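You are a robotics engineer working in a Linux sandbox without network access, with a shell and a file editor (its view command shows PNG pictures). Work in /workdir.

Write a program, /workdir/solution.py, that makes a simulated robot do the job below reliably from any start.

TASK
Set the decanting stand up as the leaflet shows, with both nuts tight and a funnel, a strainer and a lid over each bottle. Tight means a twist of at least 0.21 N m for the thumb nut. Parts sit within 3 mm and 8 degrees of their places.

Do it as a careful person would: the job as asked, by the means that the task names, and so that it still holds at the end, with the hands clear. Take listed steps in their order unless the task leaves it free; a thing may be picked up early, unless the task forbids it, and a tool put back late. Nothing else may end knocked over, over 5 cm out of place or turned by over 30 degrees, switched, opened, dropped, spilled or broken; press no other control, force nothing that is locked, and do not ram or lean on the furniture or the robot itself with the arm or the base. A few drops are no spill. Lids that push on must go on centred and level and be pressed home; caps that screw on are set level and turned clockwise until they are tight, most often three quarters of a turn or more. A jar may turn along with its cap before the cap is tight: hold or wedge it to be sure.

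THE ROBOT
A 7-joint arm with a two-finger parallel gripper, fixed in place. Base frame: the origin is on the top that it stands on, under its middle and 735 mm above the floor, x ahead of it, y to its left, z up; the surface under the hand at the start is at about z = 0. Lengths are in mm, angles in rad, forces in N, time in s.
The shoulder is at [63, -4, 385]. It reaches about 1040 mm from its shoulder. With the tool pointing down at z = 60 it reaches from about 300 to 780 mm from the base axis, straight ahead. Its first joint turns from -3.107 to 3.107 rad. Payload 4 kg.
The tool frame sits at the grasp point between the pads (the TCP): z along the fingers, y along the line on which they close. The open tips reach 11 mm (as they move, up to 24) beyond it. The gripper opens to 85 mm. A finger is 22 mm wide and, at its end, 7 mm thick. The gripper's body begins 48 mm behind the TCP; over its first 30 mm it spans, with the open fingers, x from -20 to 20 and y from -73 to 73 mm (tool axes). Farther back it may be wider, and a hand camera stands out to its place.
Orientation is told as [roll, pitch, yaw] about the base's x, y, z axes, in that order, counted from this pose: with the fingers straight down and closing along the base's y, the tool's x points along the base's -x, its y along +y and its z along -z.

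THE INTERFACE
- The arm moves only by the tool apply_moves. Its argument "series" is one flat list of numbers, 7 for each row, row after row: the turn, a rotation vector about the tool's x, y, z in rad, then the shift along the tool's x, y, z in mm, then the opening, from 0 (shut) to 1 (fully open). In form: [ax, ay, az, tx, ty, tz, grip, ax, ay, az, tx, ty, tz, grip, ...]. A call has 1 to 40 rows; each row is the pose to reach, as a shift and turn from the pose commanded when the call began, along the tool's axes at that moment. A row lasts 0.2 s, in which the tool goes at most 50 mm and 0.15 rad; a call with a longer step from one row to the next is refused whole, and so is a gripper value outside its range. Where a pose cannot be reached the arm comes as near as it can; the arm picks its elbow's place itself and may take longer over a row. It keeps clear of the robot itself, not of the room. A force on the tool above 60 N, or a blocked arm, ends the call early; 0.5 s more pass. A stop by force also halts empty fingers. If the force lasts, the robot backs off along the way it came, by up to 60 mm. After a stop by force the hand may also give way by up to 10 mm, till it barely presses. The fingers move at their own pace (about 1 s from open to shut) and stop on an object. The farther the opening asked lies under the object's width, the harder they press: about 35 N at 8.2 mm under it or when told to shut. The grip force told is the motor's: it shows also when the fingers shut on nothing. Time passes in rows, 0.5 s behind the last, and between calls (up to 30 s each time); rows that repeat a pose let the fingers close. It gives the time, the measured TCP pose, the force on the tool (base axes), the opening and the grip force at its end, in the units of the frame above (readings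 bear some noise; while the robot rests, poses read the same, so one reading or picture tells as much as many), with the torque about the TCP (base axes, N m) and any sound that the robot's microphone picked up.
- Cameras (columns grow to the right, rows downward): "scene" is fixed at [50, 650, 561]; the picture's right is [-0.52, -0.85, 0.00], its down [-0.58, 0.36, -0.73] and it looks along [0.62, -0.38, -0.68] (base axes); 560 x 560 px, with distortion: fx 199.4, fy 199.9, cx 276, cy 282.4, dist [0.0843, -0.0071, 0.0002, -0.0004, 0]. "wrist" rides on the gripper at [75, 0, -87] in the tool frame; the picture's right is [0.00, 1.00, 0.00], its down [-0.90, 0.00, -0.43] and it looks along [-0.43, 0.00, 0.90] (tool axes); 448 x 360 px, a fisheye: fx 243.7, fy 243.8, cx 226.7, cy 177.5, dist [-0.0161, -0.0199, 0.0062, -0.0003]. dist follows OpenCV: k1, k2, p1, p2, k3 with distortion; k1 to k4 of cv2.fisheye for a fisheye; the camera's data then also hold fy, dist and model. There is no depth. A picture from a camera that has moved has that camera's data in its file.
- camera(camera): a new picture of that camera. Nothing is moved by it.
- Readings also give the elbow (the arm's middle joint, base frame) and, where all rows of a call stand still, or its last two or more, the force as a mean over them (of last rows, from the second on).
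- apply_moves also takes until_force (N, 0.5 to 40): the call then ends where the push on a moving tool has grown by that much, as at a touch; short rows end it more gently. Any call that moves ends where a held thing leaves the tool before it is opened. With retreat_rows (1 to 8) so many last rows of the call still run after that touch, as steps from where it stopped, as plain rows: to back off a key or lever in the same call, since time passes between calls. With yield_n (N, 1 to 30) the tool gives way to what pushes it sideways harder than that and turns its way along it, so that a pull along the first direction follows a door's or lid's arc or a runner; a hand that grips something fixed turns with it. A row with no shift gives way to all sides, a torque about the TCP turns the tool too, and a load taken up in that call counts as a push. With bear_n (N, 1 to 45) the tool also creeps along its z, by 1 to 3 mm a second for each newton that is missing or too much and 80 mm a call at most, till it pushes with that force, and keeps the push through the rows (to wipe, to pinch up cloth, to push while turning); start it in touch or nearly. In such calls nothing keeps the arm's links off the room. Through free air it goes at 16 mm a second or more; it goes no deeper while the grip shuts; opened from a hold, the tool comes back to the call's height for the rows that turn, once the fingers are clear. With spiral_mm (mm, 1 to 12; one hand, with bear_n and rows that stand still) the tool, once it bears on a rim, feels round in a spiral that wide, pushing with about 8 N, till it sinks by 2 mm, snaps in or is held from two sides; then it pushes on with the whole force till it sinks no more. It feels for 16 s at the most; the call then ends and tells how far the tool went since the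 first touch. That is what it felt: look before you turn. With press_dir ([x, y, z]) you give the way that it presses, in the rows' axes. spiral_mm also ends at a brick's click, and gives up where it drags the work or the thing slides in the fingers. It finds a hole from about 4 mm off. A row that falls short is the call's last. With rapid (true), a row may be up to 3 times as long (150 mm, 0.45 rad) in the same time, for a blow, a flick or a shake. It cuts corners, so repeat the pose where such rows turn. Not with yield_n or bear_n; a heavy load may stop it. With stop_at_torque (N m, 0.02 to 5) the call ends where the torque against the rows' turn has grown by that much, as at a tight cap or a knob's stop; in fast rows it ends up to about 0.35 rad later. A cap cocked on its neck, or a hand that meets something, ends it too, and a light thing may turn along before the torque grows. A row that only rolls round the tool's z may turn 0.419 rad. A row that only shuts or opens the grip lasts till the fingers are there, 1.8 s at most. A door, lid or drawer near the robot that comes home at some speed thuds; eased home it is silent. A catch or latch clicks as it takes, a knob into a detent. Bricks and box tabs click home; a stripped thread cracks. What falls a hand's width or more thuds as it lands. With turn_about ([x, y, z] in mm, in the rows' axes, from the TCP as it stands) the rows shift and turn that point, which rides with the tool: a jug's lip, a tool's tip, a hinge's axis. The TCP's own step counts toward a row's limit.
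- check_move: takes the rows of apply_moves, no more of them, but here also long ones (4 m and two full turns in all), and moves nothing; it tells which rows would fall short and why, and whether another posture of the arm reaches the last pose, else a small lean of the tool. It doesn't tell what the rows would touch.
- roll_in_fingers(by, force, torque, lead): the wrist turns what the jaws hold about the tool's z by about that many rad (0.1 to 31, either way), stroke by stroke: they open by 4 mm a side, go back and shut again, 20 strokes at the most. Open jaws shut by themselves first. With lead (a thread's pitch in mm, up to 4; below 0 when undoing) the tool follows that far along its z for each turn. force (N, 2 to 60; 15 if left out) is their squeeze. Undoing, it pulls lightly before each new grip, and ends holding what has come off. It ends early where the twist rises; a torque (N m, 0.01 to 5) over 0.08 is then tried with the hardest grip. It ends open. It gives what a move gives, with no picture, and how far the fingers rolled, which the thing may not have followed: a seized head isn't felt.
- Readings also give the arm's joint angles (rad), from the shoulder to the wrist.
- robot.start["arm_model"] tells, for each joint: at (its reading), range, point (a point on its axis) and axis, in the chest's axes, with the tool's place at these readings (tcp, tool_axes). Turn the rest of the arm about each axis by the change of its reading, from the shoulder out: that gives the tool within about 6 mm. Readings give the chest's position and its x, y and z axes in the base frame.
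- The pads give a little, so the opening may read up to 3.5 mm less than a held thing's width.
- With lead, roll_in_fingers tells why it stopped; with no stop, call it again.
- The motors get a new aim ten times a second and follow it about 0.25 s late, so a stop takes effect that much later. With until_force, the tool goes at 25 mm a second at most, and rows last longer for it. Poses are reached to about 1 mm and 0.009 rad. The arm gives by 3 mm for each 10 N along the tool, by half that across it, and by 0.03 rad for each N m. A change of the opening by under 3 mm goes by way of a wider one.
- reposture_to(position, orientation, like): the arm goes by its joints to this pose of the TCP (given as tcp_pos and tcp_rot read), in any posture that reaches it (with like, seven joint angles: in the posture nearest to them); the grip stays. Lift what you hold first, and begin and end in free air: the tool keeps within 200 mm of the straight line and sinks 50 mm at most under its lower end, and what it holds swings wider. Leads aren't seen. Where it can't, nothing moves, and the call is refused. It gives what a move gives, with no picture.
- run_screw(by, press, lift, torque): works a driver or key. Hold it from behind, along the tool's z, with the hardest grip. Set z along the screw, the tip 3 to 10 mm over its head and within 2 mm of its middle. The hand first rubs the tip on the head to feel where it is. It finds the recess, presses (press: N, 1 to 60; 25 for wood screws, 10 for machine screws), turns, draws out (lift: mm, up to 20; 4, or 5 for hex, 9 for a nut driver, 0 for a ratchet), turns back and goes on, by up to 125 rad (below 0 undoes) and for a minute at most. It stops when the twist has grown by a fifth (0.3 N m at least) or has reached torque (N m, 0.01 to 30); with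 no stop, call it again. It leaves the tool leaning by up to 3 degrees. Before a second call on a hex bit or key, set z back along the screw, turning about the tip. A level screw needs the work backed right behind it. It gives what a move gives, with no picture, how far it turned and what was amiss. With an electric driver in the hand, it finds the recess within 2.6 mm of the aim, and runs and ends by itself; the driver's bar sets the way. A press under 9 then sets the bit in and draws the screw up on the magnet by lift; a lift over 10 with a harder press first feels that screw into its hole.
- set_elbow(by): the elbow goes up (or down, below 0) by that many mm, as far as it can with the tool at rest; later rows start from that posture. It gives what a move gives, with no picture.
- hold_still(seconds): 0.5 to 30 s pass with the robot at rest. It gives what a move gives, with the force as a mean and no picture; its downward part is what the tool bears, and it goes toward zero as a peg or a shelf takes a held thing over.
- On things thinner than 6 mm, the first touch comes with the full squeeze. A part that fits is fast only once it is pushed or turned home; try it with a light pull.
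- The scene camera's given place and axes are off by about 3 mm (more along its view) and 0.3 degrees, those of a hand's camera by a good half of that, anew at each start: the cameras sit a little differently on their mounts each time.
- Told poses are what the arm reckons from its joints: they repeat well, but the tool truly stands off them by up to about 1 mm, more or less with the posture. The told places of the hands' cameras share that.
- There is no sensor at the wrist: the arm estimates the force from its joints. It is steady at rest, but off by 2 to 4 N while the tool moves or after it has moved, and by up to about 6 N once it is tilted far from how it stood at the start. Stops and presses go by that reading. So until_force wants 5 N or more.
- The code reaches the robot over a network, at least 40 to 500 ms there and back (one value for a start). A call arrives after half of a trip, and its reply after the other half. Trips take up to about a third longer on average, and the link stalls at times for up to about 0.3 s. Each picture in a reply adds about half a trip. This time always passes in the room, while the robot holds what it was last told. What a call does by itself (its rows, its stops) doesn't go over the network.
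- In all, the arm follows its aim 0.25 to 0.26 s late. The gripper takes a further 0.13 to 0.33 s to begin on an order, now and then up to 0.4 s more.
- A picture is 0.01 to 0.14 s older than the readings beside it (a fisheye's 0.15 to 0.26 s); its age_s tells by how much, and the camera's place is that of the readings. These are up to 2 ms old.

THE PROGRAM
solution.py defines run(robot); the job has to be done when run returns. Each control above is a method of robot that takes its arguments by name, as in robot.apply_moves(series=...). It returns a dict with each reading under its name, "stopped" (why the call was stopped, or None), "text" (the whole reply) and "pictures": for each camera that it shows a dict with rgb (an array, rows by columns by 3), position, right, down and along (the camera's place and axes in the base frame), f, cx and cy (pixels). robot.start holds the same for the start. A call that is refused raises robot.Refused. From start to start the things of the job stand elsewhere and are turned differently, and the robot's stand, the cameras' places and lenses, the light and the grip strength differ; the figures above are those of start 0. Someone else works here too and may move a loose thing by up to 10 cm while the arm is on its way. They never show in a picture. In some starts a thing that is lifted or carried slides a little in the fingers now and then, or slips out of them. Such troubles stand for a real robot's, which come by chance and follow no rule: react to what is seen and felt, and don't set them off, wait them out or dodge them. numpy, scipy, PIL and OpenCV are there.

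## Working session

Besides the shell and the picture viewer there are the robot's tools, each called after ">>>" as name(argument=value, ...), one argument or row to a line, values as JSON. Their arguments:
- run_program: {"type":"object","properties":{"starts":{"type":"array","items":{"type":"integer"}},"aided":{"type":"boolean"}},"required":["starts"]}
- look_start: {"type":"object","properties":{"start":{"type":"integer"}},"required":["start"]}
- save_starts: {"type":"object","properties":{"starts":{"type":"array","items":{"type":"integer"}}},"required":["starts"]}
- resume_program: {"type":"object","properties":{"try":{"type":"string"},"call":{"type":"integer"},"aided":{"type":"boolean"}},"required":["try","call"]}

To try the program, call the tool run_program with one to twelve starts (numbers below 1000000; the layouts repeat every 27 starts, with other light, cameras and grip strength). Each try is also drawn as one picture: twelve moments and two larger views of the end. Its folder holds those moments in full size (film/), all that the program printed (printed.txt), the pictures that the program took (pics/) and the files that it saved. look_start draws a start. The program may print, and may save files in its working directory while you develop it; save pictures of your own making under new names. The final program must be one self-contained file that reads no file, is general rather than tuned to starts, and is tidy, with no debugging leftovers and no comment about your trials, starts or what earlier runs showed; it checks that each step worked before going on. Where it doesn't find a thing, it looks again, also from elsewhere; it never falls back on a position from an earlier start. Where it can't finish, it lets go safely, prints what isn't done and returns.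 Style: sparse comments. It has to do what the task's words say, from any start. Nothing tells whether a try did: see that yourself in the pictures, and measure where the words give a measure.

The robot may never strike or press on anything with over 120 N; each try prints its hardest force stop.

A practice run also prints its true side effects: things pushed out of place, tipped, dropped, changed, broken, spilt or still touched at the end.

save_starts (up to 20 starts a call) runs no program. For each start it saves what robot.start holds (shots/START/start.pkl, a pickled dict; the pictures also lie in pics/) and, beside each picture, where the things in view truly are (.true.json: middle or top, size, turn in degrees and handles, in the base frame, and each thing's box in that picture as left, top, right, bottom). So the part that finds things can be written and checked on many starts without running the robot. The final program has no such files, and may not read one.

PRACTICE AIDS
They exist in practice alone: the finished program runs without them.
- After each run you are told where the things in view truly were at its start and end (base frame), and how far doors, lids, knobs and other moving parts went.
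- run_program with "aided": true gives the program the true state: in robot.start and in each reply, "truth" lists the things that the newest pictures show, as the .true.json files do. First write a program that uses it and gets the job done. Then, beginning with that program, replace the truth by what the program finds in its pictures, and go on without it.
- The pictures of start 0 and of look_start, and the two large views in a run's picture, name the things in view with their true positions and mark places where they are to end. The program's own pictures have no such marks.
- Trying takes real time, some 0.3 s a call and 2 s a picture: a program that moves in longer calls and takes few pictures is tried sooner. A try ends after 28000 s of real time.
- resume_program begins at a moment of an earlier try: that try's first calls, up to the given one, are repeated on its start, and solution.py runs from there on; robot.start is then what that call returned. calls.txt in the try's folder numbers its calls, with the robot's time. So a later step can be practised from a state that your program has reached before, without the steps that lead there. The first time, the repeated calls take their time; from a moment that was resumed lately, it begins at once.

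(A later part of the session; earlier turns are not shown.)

>>> run_program(
  starts=[54,55,57,58,65,72,73,75,76,77,79],
  aided=true,
)

```text
start 54: the program ran to its end; ended at 731 s after 468 calls; force stops 0; side effects: none; picture: runs/022_start54/film.png
truly, at the start (base frame, mm): steel stand base middle [422.0, 105.0, 70.0], turned -44.0 degrees; bottle nest middle [199.0, 157.0, 16.0], turned -45.0 degrees; funnel bar middle [226.0, 247.0, 21.0], turned -45.0 degrees; spacer sleeve middle [334.0, 249.0, 59.0], turned -45.0 degrees; open frosted bottle middle [555.0, -343.0, 40.0], turned 8.0 degrees; cup funnel middle [468.0, -158.0, 39.0], turned -101.0 degrees; strainer cup middle [705.0, -124.0, 23.0], turned -31.0 degrees; dust lid middle [314.0, -95.0, 11.0], turned 133.0 degrees; spacer sleeve middle [291.0, 291.0, 59.0], turned -45.0 degrees; open frosted bottle middle [352.0, 12.0, 40.0], turned -140.0 degrees; cup funnel middle [557.0, -194.0, 39.0], turned 25.0 degrees; strainer cup middle [483.0, -352.0, 15.0], turned -41.0 degrees; dust lid middle [359.0, -177.0, 11.0], turned 56.0 degrees; thumb nut middle [95.0, 281.0, 15.0], turned -132.0 degrees; thumb nut middle [263.0, 416.0, 7.0], turned -69.0 degrees; decanting stand leaflet middle [540.0, 269.0, 133.0], turned -47.0 degrees
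truly, at the end (base frame, mm): steel stand base middle [422.0, 105.0, 70.0], turned -44.0 degrees; bottle nest middle [422.0, 104.0, 18.0], turned -44.0 degrees; funnel bar middle [226.0, 247.0, 21.0], turned -45.0 degrees; spacer sleeve middle [425.0, 228.0, 36.0], turned -101.0 degrees; open frosted bottle middle [444.0, 83.0, 54.0], turned 34.0 degrees; cup funnel middle [468.0, -158.0, 39.0], turned -101.0 degrees; strainer cup middle [705.0, -124.0, 23.0], turned -31.0 degrees; dust lid middle [314.0, -95.0, 11.0], turned 133.0 degrees; spacer sleeve middle [363.0, 162.0, 65.0], turned -119.0 degrees; open frosted bottle middle [400.0, 126.0, 54.0], turned 155.0 degrees; cup funnel middle [557.0, -194.0, 39.0], turned 25.0 degrees; strainer cup middle [483.0, -352.0, 15.0], turned -41.0 degrees; dust lid middle [359.0, -177.0, 11.0], turned 56.0 degrees; thumb nut middle [95.0, 281.0, 15.0], turned -132.0 degrees; thumb nut middle [263.0, 416.0, 7.0], turned -69.0 degrees; decanting stand leaflet middle [540.0, 270.0, 133.0], turned -47.0 degrees
Setback: slipped (forced)
Setback: slipped (forced)
Setback: the sleeve could not be made out
Setback: the sleeve could not be made out
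Setback: the sleeve could not be made out
Setback: the sleeve could not be made out
Setback: the sleeve could not be made out
Setback: the sleeve could not be made out
Setback: the sleeve could not be made out
Setback: the sleeve could not be made out
Stopped, as the sleeve could not be made out.
Not done: fit a sleeve, fit a bar, fit a nut, fit a nut, fit a funnel, fit a funnel, fit a strainer, fit a strainer, fit a lid, fit a lid, tighten a n

start 55: the program ran to its end; ended at 945 s after 573 calls; force stops 0; side effects: none; picture: runs/022_start55/film.png
truly, at the start (base frame, mm): steel stand base middle [327.0, 310.0, 70.0], turned -4.0 degrees; bottle nest middle [130.0, 252.0, 16.0], turned 0.0 degrees; funnel bar middle [85.0, 335.0, 21.0], turned 0.0 degrees; spacer sleeve middle [160.0, 412.0, 59.0], turned 0.0 degrees; open frosted bottle middle [663.0, 517.0, 40.0], turned -170.0 degrees; cup funnel middle [546.0, 384.0, 39.0], turned 45.0 degrees; strainer cup middle [567.0, 130.0, 15.0], turned 32.0 degrees; dust lid middle [306.0, 411.0, 11.0], turned -152.0 degrees; spacer sleeve middle [100.0, 412.0, 59.0], turned 0.0 degrees; open frosted bottle middle [478.0, 441.0, 48.0], turned 94.0 degrees; cup funnel middle [337.0, 175.0, 31.0], turned -119.0 degrees; strainer cup middle [703.0, 380.0, 23.0], turned 76.0 degrees; dust lid middle [705.0, 66.0, 11.0], turned 150.0 degrees; thumb nut middle [214.0, 438.0, 8.0], turned 105.0 degrees; thumb nut middle [-88.0, 344.0, 7.0], turned 86.0 degrees; decanting stand leaflet middle [404.0, 573.0, 133.0], turned -1.0 degrees
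truly, at the end (base frame, mm): steel stand base middle [327.0, 310.0, 70.0], turned -4.0 degrees; bottle nest middle [327.0, 311.0, 18.0], turned -4.0 degrees; funnel bar middle [327.0, 311.0, 120.0], turned -4.0 degrees; spacer sleeve middle [245.0, 317.0, 65.0], turned -82.0 degrees; open frosted bottle middle [358.0, 308.0, 54.0], turned 77.0 degrees; cup funnel middle [358.0, 310.0, 115.0], turned 32.0 degrees; dust lid middle [296.0, 315.0, 160.0], turned 177.0 degrees; spacer sleeve middle [409.0, 305.0, 65.0], turned 6.0 degrees; open frosted bottle middle [296.0, 313.0, 54.0], turned 74.0 degrees; cup funnel middle [297.0, 314.0, 115.0], turned -134.0 degrees; dust lid middle [358.0, 309.0, 160.0], turned 39.0 degrees; thumb nut middle [246.0, 316.0, 138.0], turned 104.0 degrees; thumb nut middle [409.0, 305.0, 138.0], turned 63.0 degrees; decanting stand leaflet middle [404.0, 573.0, 133.0], turned -1.0 degrees; first decanting stand parts board middle [85.0, 330.0, 12.0], turned 0.0 degrees; second decanting stand parts board middle [595.0, 330.0, 25.0], turned 0.0 degrees
Setback: slipped (forced)
Setback: slipped (forced)
Setback: slipped (forced)
Setback: slipped (forced)
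Setback: slipped (forced)
Setback: slipped (forced)
The stand is set up.

start 57: the program ran to its end; ended at 1368 s after 865 calls; force stops 0; side effects: none; picture: runs/022_start57/film.png
truly, at the start (base frame, mm): steel stand base middle [465.0, -9.0, 70.0], turned -48.0 degrees; bottle nest middle [270.0, 86.0, 16.0], turned -45.0 degrees; funnel bar middle [297.0, 177.0, 21.0], turned -45.0 degrees; spacer sleeve middle [404.0, 178.0, 59.0], turned -45.0 degrees; open frosted bottle middle [622.0, -64.0, 48.0], turned 13.0 degrees; cup funnel middle [733.0, -143.0, 39.0], turned -27.0 degrees; strainer cup middle [797.0, -179.0, 23.0], turned -128.0 degrees; dust lid middle [690.0, -420.0, 11.0], turned 165.0 degrees; spacer sleeve middle [362.0, 221.0, 59.0], turned -45.0 degrees; open frosted bottle middle [581.0, 19.0, 40.0], turned -165.0 degrees; cup funnel middle [398.0, -284.0, 31.0], turned 171.0 degrees; strainer cup middle [427.0, -189.0, 15.0], turned 13.0 degrees; dust lid middle [354.0, -115.0, 11.0], turned 149.0 degrees; thumb nut middle [294.0, -43.0, 7.0], turned -127.0 degrees; thumb nut middle [415.0, 343.0, 7.0], turned 71.0 degrees; decanting stand leaflet middle [625.0, 190.0, 133.0], turned -43.0 degrees
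truly, at the end (base frame, mm): steel stand base middle [464.0, -9.0, 70.0], turned -48.0 degrees; bottle nest middle [465.0, -9.0, 18.0], turned -48.0 degrees; funnel bar middle [465.0, -9.0, 120.0], turned -48.0 degrees; spacer sleeve middle [410.0, 52.0, 65.0], turned -100.0 degrees; open frosted bottle middle [486.0, -32.0, 54.0], turned 12.0 degrees; cup funnel middle [486.0, -32.0, 115.0], turned -27.0 degrees; strainer cup middle [487.0, -31.0, 141.0], turned -173.0 degrees; dust lid middle [486.0, -32.0, 160.0], turned 139.0 degrees; spacer sleeve middle [519.0, -70.0, 65.0], turned -57.0 degrees; open frosted bottle middle [445.0, 14.0, 54.0], turned 177.0 degrees; cup funnel middle [445.0, 14.0, 115.0], turned 102.0 degrees; strainer cup middle [446.0, 14.0, 141.0], turned 2.0 degrees; dust lid middle [445.0, 14.0, 160.0], turned -179.0 degrees; thumb nut middle [520.0, -70.0, 138.0], turned -46.0 degrees; thumb nut middle [409.0, 52.0, 138.0], turned -86.0 degrees; second decanting stand parts board middle [654.0, -187.0, 25.0], turned -45.0 degrees
Setback: slipped (forced)
Setback: slipped (forced)
Setback: slipped (forced)
Setback: the nut slipped out of the fingers
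Setback: the nut is not where it was
Setback: the nut is not seated
Setback: the nut is not seated
Setback: the nut is not seated
Setback: the nut is not seated
Setback: the nut is not seated
Setback: slipped (forced)
Setback: slipped (forced)
Setback: slipped (forced)
Setback: slipped (forced)
Setback: slipped (forced)
The stand is set up.

start 58: the program ran to its end; ended at 1606 s after 692 calls; force stops 0; side effects: none; picture: runs/022_start58/film.png
truly, at the start (base frame, mm): steel stand base middle [284.0, 298.0, 70.0], turned -3.0 degrees; bottle nest middle [80.0, 252.0, 16.0], turned 0.0 degrees; funnel bar middle [35.0, 335.0, 21.0], turned 0.0 degrees; spacer sleeve middle [110.0, 412.0, 59.0], turned 0.0 degrees; open frosted bottle middle [646.0, 231.0, 48.0], turned 48.0 degrees; cup funnel middle [551.0, 597.0, 31.0], turned 157.0 degrees; strainer cup middle [727.0, 215.0, 15.0], turned 86.0 degrees; dust lid middle [266.0, 407.0, 11.0], turned 106.0 degrees; spacer sleeve middle [50.0, 412.0, 59.0], turned 0.0 degrees; open frosted bottle middle [606.0, 376.0, 48.0], turned -71.0 degrees; cup funnel middle [542.0, 248.0, 39.0], turned 21.0 degrees; strainer cup middle [661.0, 138.0, 15.0], turned -2.0 degrees; dust lid middle [349.0, 175.0, 11.0], turned -85.0 degrees; thumb nut middle [254.0, 203.0, 7.0], turned -93.0 degrees; thumb nut middle [-59.0, 496.0, 7.0], turned 99.0 degrees; second decanting stand parts board middle [545.0, 330.0, 25.0], turned 0.0 degrees
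truly, at the end (base frame, mm): steel stand base middle [284.0, 298.0, 70.0], turned -3.0 degrees; bottle nest middle [285.0, 298.0, 18.0], turned -3.0 degrees; funnel bar middle [35.0, 335.0, 21.0], turned 0.0 degrees; spacer sleeve middle [110.0, 412.0, 59.0], turned 0.0 degrees; open frosted bottle middle [879.0, 517.0, 14.0], turned 52.0 degrees; cup funnel middle [551.0, 597.0, 31.0], turned 157.0 degrees; strainer cup middle [727.0, 215.0, 15.0], turned 86.0 degrees; dust lid middle [266.0, 407.0, 11.0], turned 106.0 degrees; spacer sleeve middle [50.0, 412.0, 59.0], turned 0.0 degrees; open frosted bottle middle [316.0, 297.0, 54.0], turned -65.0 degrees; cup funnel middle [542.0, 248.0, 39.0], turned 21.0 degrees; strainer cup middle [661.0, 138.0, 15.0], turned -2.0 degrees; dust lid middle [349.0, 175.0, 11.0], turned -85.0 degrees; thumb nut middle [254.0, 203.0, 7.0], turned -93.0 degrees; thumb nut middle [-59.0, 496.0, 7.0], turned 99.0 degrees; decanting stand leaflet middle [239.0, 574.0, 133.0], turned 0.0 degrees
Setback: slipped (forced)
Setback: slipped (forced)
Setback: the bottle could not be made out
Setback: the bottle could not be made out
Setback: there is no way to grip the bottle
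Setback: the bottle could not be made out
Setback: the bottle could not be made out
Setback: the bottle could not be made out
Setback: the bottle could not be made out
Stopped, as the bottle could not be made out.
Not done: fit a bottle, fit a sleeve, fit a sleeve, fit a bar, fit a nut, fit a nut, fit a funnel, fit a funnel, fit a strainer, fit a strainer, fit a

start 65: the program ran to its end; ended at 676 s after 304 calls; force stops 0; side effects: none; picture: runs/022_start65/film.png
truly, at the start (base frame, mm): steel stand base middle [234.0, 359.0, 70.0], turned -170.0 degrees; bottle nest middle [205.0, 206.0, 8.0], turned 37.0 degrees; funnel bar middle [-15.0, 304.0, 21.0], turned -1.0 degrees; spacer sleeve middle [62.0, 379.0, 59.0], turned -1.0 degrees; open frosted bottle middle [425.0, 54.0, 40.0], turned -77.0 degrees; cup funnel middle [446.0, 123.0, 31.0], turned 147.0 degrees; strainer cup middle [538.0, 333.0, 23.0], turned 133.0 degrees; dust lid middle [444.0, 353.0, 19.0], turned 126.0 degrees; spacer sleeve middle [2.0, 380.0, 59.0], turned -1.0 degrees; open frosted bottle middle [553.0, 140.0, 40.0], turned 76.0 degrees; cup funnel middle [620.0, 442.0, 31.0], turned -18.0 degrees; strainer cup middle [612.0, 345.0, 23.0], turned 115.0 degrees; dust lid middle [373.0, 162.0, 11.0], turned -109.0 degrees; thumb nut middle [-80.0, 448.0, 7.0], turned -88.0 degrees; thumb nut middle [-118.0, 381.0, 15.0], turned -22.0 degrees; decanting stand leaflet middle [281.0, 576.0, 133.0], turned 0.0 degrees
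truly, at the end (base frame, mm): steel stand base middle [234.0, 359.0, 70.0], turned -170.0 degrees; bottle nest middle [234.0, 360.0, 18.0], turned 10.0 degrees; funnel bar middle [233.0, 359.0, 120.0], turned 10.0 degrees; spacer sleeve middle [153.0, 345.0, 65.0], turned -61.0 degrees; open frosted bottle middle [204.0, 354.0, 54.0], turned -56.0 degrees; cup funnel middle [446.0, 123.0, 31.0], turned 147.0 degrees; strainer cup middle [538.0, 333.0, 23.0], turned 133.0 degrees; dust lid middle [444.0, 353.0, 19.0], turned 126.0 degrees; spacer sleeve middle [315.0, 373.0, 65.0], turned 78.0 degrees; open frosted bottle middle [265.0, 366.0, 54.0], turned 96.0 degrees; cup funnel middle [620.0, 442.0, 31.0], turned -18.0 degrees; strainer cup middle [612.0, 345.0, 23.0], turned 115.0 degrees; dust lid middle [373.0, 162.0, 11.0], turned -109.0 degrees; thumb nut middle [28.0, 395.0, 15.0], turned -103.0 degrees; thumb nut middle [-118.0, 381.0, 15.0], turned -22.0 degrees; first decanting stand parts board middle [-15.0, 299.0, 12.0], turned -1.0 degrees
Setback: slipped (forced)
Setback: slipped (forced)
Setback: there is no way to grip the nut
Setback: there is no way to grip the nut
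Setback: there is no way to grip the nut
Setback: there is no way to grip the nut
Setback: there is no way to grip the nut
Setback: there is no way to grip the nut
Setback: there is no way to grip the nut
Stopped, as there is no way to grip the nut.
Not done: fit a nut, fit a nut, fit a funnel, fit a funnel, fit a strainer, fit a strainer, fit a lid, fit a lid, tighten a nut, tighten a nut.

start 72: the program ran to its end; ended at 171 s after 96 calls; force stops 0; side effects: none; picture: runs/022_start72/film.png
truly, at the start (base frame, mm): steel stand base middle [337.0, 328.0, 70.0], turned 2.0 degrees; bottle nest middle [159.0, 144.0, 8.0], turned 77.0 degrees; funnel bar middle [64.0, 342.0, 21.0], turned 2.0 degrees; spacer sleeve middle [137.0, 421.0, 59.0], turned 2.0 degrees; open frosted bottle middle [777.0, 348.0, 40.0], turned -168.0 degrees; cup funnel middle [565.0, 254.0, 39.0], turned 104.0 degrees; strainer cup middle [470.0, 170.0, 15.0], turned 44.0 degrees; dust lid middle [355.0, 224.0, 11.0], turned 163.0 degrees; spacer sleeve middle [77.0, 419.0, 59.0], turned 2.0 degrees; open frosted bottle middle [476.0, 384.0, 48.0], turned 111.0 degrees; cup funnel middle [701.0, 233.0, 39.0], turned 74.0 degrees; strainer cup middle [626.0, 123.0, 15.0], turned 18.0 degrees; dust lid middle [793.0, 225.0, 11.0], turned -177.0 degrees; thumb nut middle [11.0, 393.0, 15.0], turned -112.0 degrees; thumb nut middle [80.0, 509.0, 7.0], turned -39.0 degrees; decanting stand leaflet middle [355.0, 577.0, 133.0], turned 1.0 degrees
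truly, at the end (base frame, mm): steel stand base middle [337.0, 328.0, 70.0], turned 2.0 degrees; bottle nest middle [159.0, 144.0, 8.0], turned 77.0 degrees; funnel bar middle [64.0, 342.0, 21.0], turned 2.0 degrees; spacer sleeve middle [137.0, 421.0, 59.0], turned 2.0 degrees; open frosted bottle middle [777.0, 348.0, 40.0], turned -168.0 degrees; cup funnel middle [565.0, 254.0, 39.0], turned 104.0 degrees; strainer cup middle [470.0, 170.0, 15.0], turned 44.0 degrees; dust lid middle [355.0, 224.0, 11.0], turned 163.0 degrees; spacer sleeve middle [77.0, 419.0, 59.0], turned 2.0 degrees; open frosted bottle middle [476.0, 384.0, 48.0], turned 111.0 degrees; cup funnel middle [701.0, 233.0, 39.0], turned 74.0 degrees; strainer cup middle [626.0, 123.0, 15.0], turned 18.0 degrees; dust lid middle [793.0, 225.0, 11.0], turned -177.0 degrees; thumb nut middle [11.0, 393.0, 15.0], turned -112.0 degrees; thumb nut middle [80.0, 509.0, 7.0], turned -39.0 degrees; first decanting stand parts board middle [64.0, 337.0, 12.0], turned 2.0 degrees
Setback: there is no way to grip the nest
Setback: there is no way to grip the nest
Setback: there is no way to grip the nest
Setback: there is no way to grip the nest
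Setback: there is no way to grip the nest
Setback: there is no way to grip the nest
Setback: there is no way to grip the nest
Setback: there is no way to grip the nest
Stopped, as there is no way to grip the nest.
Not done: fit a nest, fit a bottle, fit a bottle, fit a sleeve, fit a sleeve, fit a bar, fit a nut, fit a nut, fit a funnel, fit a funnel, fit a strai

start 73: the program ran to its end; ended at 1075 s after 731 calls; force stops 0; side effects: none; picture: runs/022_start73/film.png
truly, at the start (base frame, mm): steel stand base middle [373.0, 334.0, 70.0], turned 2.0 degrees; bottle nest middle [434.0, 202.0, 8.0], turned 13.0 degrees; funnel bar middle [110.0, 286.0, 21.0], turned 3.0 degrees; spacer sleeve middle [181.0, 366.0, 59.0], turned 3.0 degrees; open frosted bottle middle [535.0, 132.0, 40.0], turned 146.0 degrees; cup funnel middle [303.0, 428.0, 31.0], turned 145.0 degrees; strainer cup middle [644.0, 220.0, 23.0], turned -154.0 degrees; dust lid middle [683.0, 376.0, 20.0], turned 90.0 degrees; spacer sleeve middle [121.0, 363.0, 59.0], turned 3.0 degrees; open frosted bottle middle [628.0, 390.0, 22.0], turned 171.0 degrees; cup funnel middle [708.0, 540.0, 31.0], turned 171.0 degrees; strainer cup middle [774.0, 351.0, 20.0], turned -73.0 degrees; dust lid middle [835.0, 250.0, 11.0], turned 18.0 degrees; thumb nut middle [101.0, 563.0, 7.0], turned 143.0 degrees; thumb nut middle [275.0, 226.0, 7.0], turned -102.0 degrees; decanting stand leaflet middle [388.0, 583.0, 133.0], turned 0.0 degrees
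truly, at the end (base frame, mm): steel stand base middle [373.0, 334.0, 70.0], turned 2.0 degrees; bottle nest middle [374.0, 333.0, 18.0], turned 2.0 degrees; funnel bar middle [373.0, 334.0, 120.0], turned 2.0 degrees; spacer sleeve middle [292.0, 330.0, 65.0], turned -55.0 degrees; open frosted bottle middle [343.0, 332.0, 54.0], turned 165.0 degrees; cup funnel middle [303.0, 428.0, 31.0], turned 145.0 degrees; strainer cup middle [644.0, 220.0, 23.0], turned -154.0 degrees; dust lid middle [683.0, 376.0, 20.0], turned 90.0 degrees; spacer sleeve middle [455.0, 336.0, 65.0], turned 41.0 degrees; open frosted bottle middle [405.0, 334.0, 54.0], turned -43.0 degrees; cup funnel middle [708.0, 540.0, 31.0], turned 171.0 degrees; strainer cup middle [774.0, 351.0, 20.0], turned -73.0 degrees; dust lid middle [835.0, 250.0, 11.0], turned 18.0 degrees; thumb nut middle [291.0, 330.0, 138.0], turned -150.0 degrees; first decanting stand parts board middle [110.0, 281.0, 12.0], turned 3.0 degrees; decanting stand leaflet middle [388.0, 583.0, 133.0], turned 0.0 degrees
Setback: slipped (forced)
Setback: slipped (forced)
Setback: the nut is not where it was
Setback: slipped (forced)
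Setback: no nut was found
Setback: no nut was found
Setback: no nut was found
Setback: no nut was found
Setback: no nut was found
Setback: no nut was found
Setback: no nut was found
Stopped, as no nut was found.
Not done: fit a nut, fit a funnel, fit a funnel, fit a strainer, fit a strainer, fit a lid, fit a lid, tighten a nut.

start 75: the program ran to its end; ended at 651 s after 368 calls; force stops 0; side effects: none; picture: runs/022_start75/film.png
truly, at the start (base frame, mm): steel stand base middle [332.0, 249.0, 70.0], turned 83.0 degrees; bottle nest middle [217.0, 213.0, 8.0], turned 102.0 degrees; funnel bar middle [35.0, 335.0, 21.0], turned 0.0 degrees; spacer sleeve middle [110.0, 412.0, 59.0], turned 0.0 degrees; open frosted bottle middle [476.0, 260.0, 48.0], turned 81.0 degrees; cup funnel middle [488.0, 160.0, 31.0], turned -8.0 degrees; strainer cup middle [556.0, 215.0, 21.0], turned -128.0 degrees; dust lid middle [215.0, 314.0, 11.0], turned -176.0 degrees; spacer sleeve middle [50.0, 412.0, 59.0], turned 0.0 degrees; open frosted bottle middle [690.0, 179.0, 40.0], turned -52.0 degrees; cup funnel middle [646.0, 413.0, 39.0], turned 127.0 degrees; strainer cup middle [566.0, 365.0, 23.0], turned -171.0 degrees; dust lid middle [549.0, 466.0, 15.0], turned 98.0 degrees; thumb nut middle [-45.0, 507.0, 7.0], turned -151.0 degrees; thumb nut middle [-134.0, 348.0, 7.0], turned -2.0 degrees; second decanting stand parts board middle [534.0, 338.0, 25.0], turned 0.0 degrees
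truly, at the end (base frame, mm): steel stand base middle [330.0, 250.0, 70.0], turned 84.0 degrees; bottle nest middle [330.0, 250.0, 18.0], turned 84.0 degrees; funnel bar middle [249.0, 266.0, 4.0], turned -94.0 degrees; spacer sleeve middle [321.0, 169.0, 65.0], turned -31.0 degrees; open frosted bottle middle [334.0, 281.0, 54.0], turned 95.0 degrees; cup funnel middle [488.0, 160.0, 31.0], turned -8.0 degrees; strainer cup middle [556.0, 215.0, 21.0], turned -128.0 degrees; dust lid middle [187.0, 310.0, 11.0], turned 176.0 degrees; spacer sleeve middle [338.0, 332.0, 65.0], turned -65.0 degrees; open frosted bottle middle [378.0, 236.0, 28.0], turned -104.0 degrees; cup funnel middle [646.0, 413.0, 39.0], turned 127.0 degrees; strainer cup middle [566.0, 365.0, 23.0], turned -171.0 degrees; dust lid middle [549.0, 466.0, 15.0], turned 98.0 degrees; thumb nut middle [-45.0, 507.0, 7.0], turned -151.0 degrees; thumb nut middle [-134.0, 348.0, 7.0], turned -2.0 degrees; first decanting stand parts board middle [35.0, 330.0, 12.0], turned 0.0 degrees
Setback: slipped (forced)
Setback: slipped (forced)
Setback: slipped (forced)
Setback: the sleeve is not seated
Setback: slipped (forced)
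Setback: there is no way to grip the bar
Setback: there is no way to grip the bar
Setback: there is no way to grip the bar
Setback: there is no way to grip the bar
Setback: there is no way to grip the bar
Setback: there is no way to grip the bar
Setback: there is no way to grip the bar
Stopped, as there is no way to grip the bar.
Not done: fit a bar, fit a nut, fit a nut, fit a funnel, fit a funnel, fit a strainer, fit a strainer, fit a lid, fit a lid, tighten a nut, tighten a

start 76: the program ran to its end; ended at 1525 s after 773 calls; force stops 0; side effects: none; picture: runs/022_start76/film.png
truly, at the start (base frame, mm): steel stand base middle [336.0, 313.0, 70.0], turned 52.0 degrees; bottle nest middle [130.0, 252.0, 16.0], turned 0.0 degrees; funnel bar middle [85.0, 335.0, 21.0], turned 0.0 degrees; spacer sleeve middle [160.0, 412.0, 59.0], turned 0.0 degrees; open frosted bottle middle [502.0, 391.0, 48.0], turned 32.0 degrees; cup funnel middle [650.0, 106.0, 31.0], turned -179.0 degrees; strainer cup middle [587.0, 432.0, 23.0], turned -29.0 degrees; dust lid middle [768.0, 222.0, 11.0], turned 124.0 degrees; spacer sleeve middle [100.0, 412.0, 59.0], turned 0.0 degrees; open frosted bottle middle [615.0, 251.0, 48.0], turned -84.0 degrees; cup funnel middle [486.0, 103.0, 31.0], turned -153.0 degrees; strainer cup middle [724.0, 461.0, 15.0], turned 7.0 degrees; dust lid middle [326.0, 130.0, 11.0], turned 80.0 degrees; thumb nut middle [-106.0, 393.0, 7.0], turned 33.0 degrees; thumb nut middle [-21.0, 436.0, 15.0], turned -107.0 degrees; second decanting stand parts board middle [595.0, 330.0, 25.0], turned 0.0 degrees
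truly, at the end (base frame, mm): steel stand base middle [336.0, 312.0, 70.0], turned 53.0 degrees; bottle nest middle [335.0, 313.0, 18.0], turned -127.0 degrees; funnel bar middle [335.0, 313.0, 120.0], turned -127.0 degrees; spacer sleeve middle [286.0, 248.0, 65.0], turned -26.0 degrees; open frosted bottle middle [354.0, 338.0, 54.0], turned 148.0 degrees; cup funnel middle [650.0, 106.0, 31.0], turned -179.0 degrees; strainer cup middle [587.0, 432.0, 23.0], turned -29.0 degrees; dust lid middle [768.0, 222.0, 11.0], turned 124.0 degrees; spacer sleeve middle [385.0, 377.0, 65.0], turned -25.0 degrees; open frosted bottle middle [317.0, 288.0, 54.0], turned -51.0 degrees; cup funnel middle [486.0, 103.0, 31.0], turned -153.0 degrees; strainer cup middle [724.0, 461.0, 15.0], turned 7.0 degrees; dust lid middle [326.0, 130.0, 11.0], turned 80.0 degrees; thumb nut middle [286.0, 247.0, 138.0], turned -21.0 degrees; thumb nut middle [-79.0, 459.0, 7.0], turned -50.0 degrees; first decanting stand parts board middle [85.0, 330.0, 12.0], turned 0.0 degrees
Setback: slipped (forced)
Setback: slipped (forced)
Setback: slipped (forced)
Setback: slipped (forced)
Setback: slipped (forced)
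Setback: the nut cannot be set down as it is held
Setback: the nut could not be lined up
Setback: there is no way to grip the nut
Setback: there is no way to grip the nut
Setback: there is no way to grip the nut
Setback: there is no way to grip the nut
Setback: there is no way to grip the nut
Stopped, as there is no way to grip the nut.
Not done: fit a nut, fit a funnel, fit a funnel, fit a strainer, fit a strainer, fit a lid, fit a lid, tighten a nut.

start 77: the program ran to its end; ended at 955 s after 431 calls; force stops 0; side effects: none; picture: runs/022_start77/film.png
truly, at the start (base frame, mm): steel stand base middle [340.0, 280.0, 70.0], turned 0.0 degrees; bottle nest middle [325.0, 64.0, 8.0], turned 148.0 degrees; funnel bar middle [85.0, 285.0, 21.0], turned 0.0 degrees; spacer sleeve middle [160.0, 362.0, 59.0], turned 0.0 degrees; open frosted bottle middle [779.0, 232.0, 40.0], turned -177.0 degrees; cup funnel middle [510.0, 328.0, 39.0], turned 145.0 degrees; strainer cup middle [726.0, 196.0, 20.0], turned -5.0 degrees; dust lid middle [501.0, 121.0, 11.0], turned -30.0 degrees; spacer sleeve middle [100.0, 362.0, 59.0], turned 0.0 degrees; open frosted bottle middle [582.0, 335.0, 48.0], turned 43.0 degrees; cup funnel middle [361.0, 371.0, 31.0], turned 131.0 degrees; strainer cup middle [369.0, 182.0, 15.0], turned 79.0 degrees; dust lid middle [686.0, 79.0, 11.0], turned -88.0 degrees; thumb nut middle [55.0, 495.0, 7.0], turned 67.0 degrees; thumb nut middle [162.0, 230.0, 15.0], turned 22.0 degrees; second decanting stand parts board middle [595.0, 280.0, 25.0], turned 0.0 degrees
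truly, at the end (base frame, mm): steel stand base middle [340.0, 280.0, 70.0], turned 0.0 degrees; bottle nest middle [340.0, 280.0, 18.0], turned 180.0 degrees; funnel bar middle [341.0, 280.0, 120.0], turned 0.0 degrees; spacer sleeve middle [259.0, 279.0, 65.0], turned -48.0 degrees; open frosted bottle middle [370.0, 280.0, 54.0], turned -168.0 degrees; cup funnel middle [510.0, 328.0, 39.0], turned 145.0 degrees; strainer cup middle [726.0, 196.0, 20.0], turned -5.0 degrees; dust lid middle [501.0, 121.0, 11.0], turned -30.0 degrees; spacer sleeve middle [422.0, 279.0, 65.0], turned 0.0 degrees; open frosted bottle middle [309.0, 280.0, 54.0], turned 15.0 degrees; cup funnel middle [361.0, 371.0, 31.0], turned 131.0 degrees; strainer cup middle [369.0, 182.0, 15.0], turned 79.0 degrees; dust lid middle [686.0, 79.0, 11.0], turned -88.0 degrees; thumb nut middle [258.0, 279.0, 138.0], turned 37.0 degrees; thumb nut middle [248.0, 252.0, 21.0], turned 129.0 degrees; first decanting stand parts board middle [85.0, 280.0, 12.0], turned 0.0 degrees
Setback: slipped (forced)
Setback: slipped (forced)
Setback: slipped (forced)
Setback: slipped (forced)
Setback: slipped (forced)
Setback: there is no way to grip the nut
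Setback: there is no way to grip the nut
Setback: there is no way to grip the nut
Setback: there is no way to grip the nut
Setback: there is no way to grip the nut
Setback: there is no way to grip the nut
Setback: there is no way to grip the nut
Setback: there is no way to grip the nut
Stopped, as there is no way to grip the nut.
Not done: fit a nut, fit a funnel, fit a funnel, fit a strainer, fit a strainer, fit a lid, fit a lid, tighten a nut.

start 79: the program ran to its end; ended at 456 s after 217 calls; force stops 0; side effects: none; picture: runs/022_start79/film.png
truly, at the start (base frame, mm): steel stand base middle [284.0, 311.0, 70.0], turned 0.0 degrees; bottle nest middle [80.0, 252.0, 16.0], turned 0.0 degrees; funnel bar middle [35.0, 335.0, 21.0], turned 0.0 degrees; spacer sleeve middle [110.0, 412.0, 59.0], turned 0.0 degrees; open frosted bottle middle [401.0, 144.0, 40.0], turned -115.0 degrees; cup funnel middle [547.0, 476.0, 31.0], turned 134.0 degrees; strainer cup middle [671.0, 113.0, 15.0], turned 72.0 degrees; dust lid middle [707.0, 452.0, 11.0], turned -68.0 degrees; spacer sleeve middle [50.0, 412.0, 59.0], turned 0.0 degrees; open frosted bottle middle [649.0, 556.0, 40.0], turned 44.0 degrees; cup funnel middle [504.0, 341.0, 39.0], turned 103.0 degrees; strainer cup middle [432.0, 397.0, 23.0], turned 153.0 degrees; dust lid middle [289.0, 183.0, 11.0], turned 70.0 degrees; thumb nut middle [-146.0, 279.0, 7.0], turned -141.0 degrees; thumb nut middle [-60.0, 512.0, 7.0], turned -96.0 degrees; decanting stand leaflet middle [280.0, 569.0, 133.0], turned -1.0 degrees
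truly, at the end (base frame, mm): steel stand base middle [284.0, 311.0, 70.0], turned 0.0 degrees; bottle nest middle [285.0, 310.0, 18.0], turned 0.0 degrees; funnel bar middle [35.0, 335.0, 21.0], turned 0.0 degrees; spacer sleeve middle [110.0, 412.0, 59.0], turned 0.0 degrees; open frosted bottle middle [254.0, 311.0, 54.0], turned 151.0 degrees; cup funnel middle [547.0, 476.0, 31.0], turned 134.0 degrees; strainer cup middle [671.0, 113.0, 15.0], turned 72.0 degrees; dust lid middle [707.0, 452.0, 11.0], turned -68.0 degrees; spacer sleeve middle [50.0, 412.0, 59.0], turned 0.0 degrees; open frosted bottle middle [649.0, 556.0, 40.0], turned 44.0 degrees; cup funnel middle [505.0, 341.0, 39.0], turned 103.0 degrees; strainer cup middle [432.0, 397.0, 23.0], turned 153.0 degrees; dust lid middle [286.0, 181.0, 11.0], turned 67.0 degrees; thumb nut middle [-146.0, 279.0, 7.0], turned -141.0 degrees; thumb nut middle [-60.0, 512.0, 7.0], turned -96.0 degrees; first decanting stand parts board middle [35.0, 330.0, 12.0], turned 0.0 degrees
Setback: slipped (forced)
Setback: slipped (forced)
Setback: the bottle has turned in the fingers
Setback: there is no way to grip the bottle
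Setback: there is no way to grip the bottle
Setback: there is no way to grip the bottle
Setback: there is no way to grip the bottle
Setback: there is no way to grip the bottle
Setback: there is no way to grip the bottle
Stopped, as there is no way to grip the bottle.
Not done: fit a bottle, fit a bottle, fit a sleeve, fit a sleeve, fit a bar, fit a nut, fit a nut, fit a funnel, fit a funnel, fit a strainer, fit a s
```

```bash
cd /workdir; ls; ls src dev tmp runs | head -150; wc -l src/*.py; nproc; free -g
```

```text
dev
pics
runs
shots
solution.py
src
start0
tmp
dev:
build.py
core.py
dv.py
ed.py
hook.py
lib0.py
probe.py
stress.py
survey0.py

runs:
003_start2
004_start4
005_start3
006_start4
007_start4
008_start4
009_start10
009_start13
009_start15
009_start5
009_start6
009_start8
010_start12
010_start14
010_start17
010_start19
010_start2
010_start21
010_start24
010_start26
010_start7
010_start9
011_start4
012_start4
013_start4
014_start4
017_start11
017_start22
017_start4
018_start22
019_start22
020_start10
020_start12
020_start14
020_start17
020_start24
020_start26
020_start5
020_start8
021_start28
021_start29
021_start33
021_start34
021_start36
021_start40
021_start41
021_start42
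021_start43
021_start47
021_start51
022_start54
022_start55
022_start57
022_start58
022_start65
022_start72
022_start73
022_start75
022_start76
022_start77
022_start79

src:
a_geom.py
b_shapes.py
c_view.py
d_search.py
e_scene.py
f_room.py
g_arm.py
h_plan.py
i_job.py

tmp:
a.png
all10.sh
b.png
cal4.pkl
det_009_start10.pkl
det_009_start13.pkl
det_009_start15.pkl
det_009_start5.pkl
det_009_start6.pkl
det_009_start8.pkl
det_010_start12.pkl
det_010_start14.pkl
det_010_start17.pkl
det_010_start19.pkl
det_010_start2.pkl
det_010_start21.pkl
det_010_start24.pkl
det_010_start26.pkl
det_010_start7.pkl
det_010_start9.pkl
f1.py
f2.py
f3.py
f4.py
f5.py
f6.py
f7.py
f8.py
f9.py
g1.py
g2.py
g3.py
g4.py
g5.py
g6.py
g7.py
g8.py
list.py
m2.py
mc.py
mc.sh
mc1.txt
mc2.txt
mc_1_39.pkl
mc_2_61.pkl
mcd.py
mcd2.py
meas.py
mem.txt
mount4.pkl
o1
o1.txt
o2
o2.txt
ov.py
p1.py
p2.py
p3.py
p4.py
prof
q1.py
rect.py
s24.png
s4.png
   86 src/a_geom.py
  228 src/b_shapes.py
  187 src/c_view.py
  178 src/d_search.py
  183 src/e_scene.py
  125 src/f_room.py
  104 src/g_arm.py
  180 src/h_plan.py
  454 src/i_job.py
 1725 total
2
               total        used        free      shared  buff/cache   available
Mem:               3           0           3           0           0           3
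Swap:              0           0           0
```

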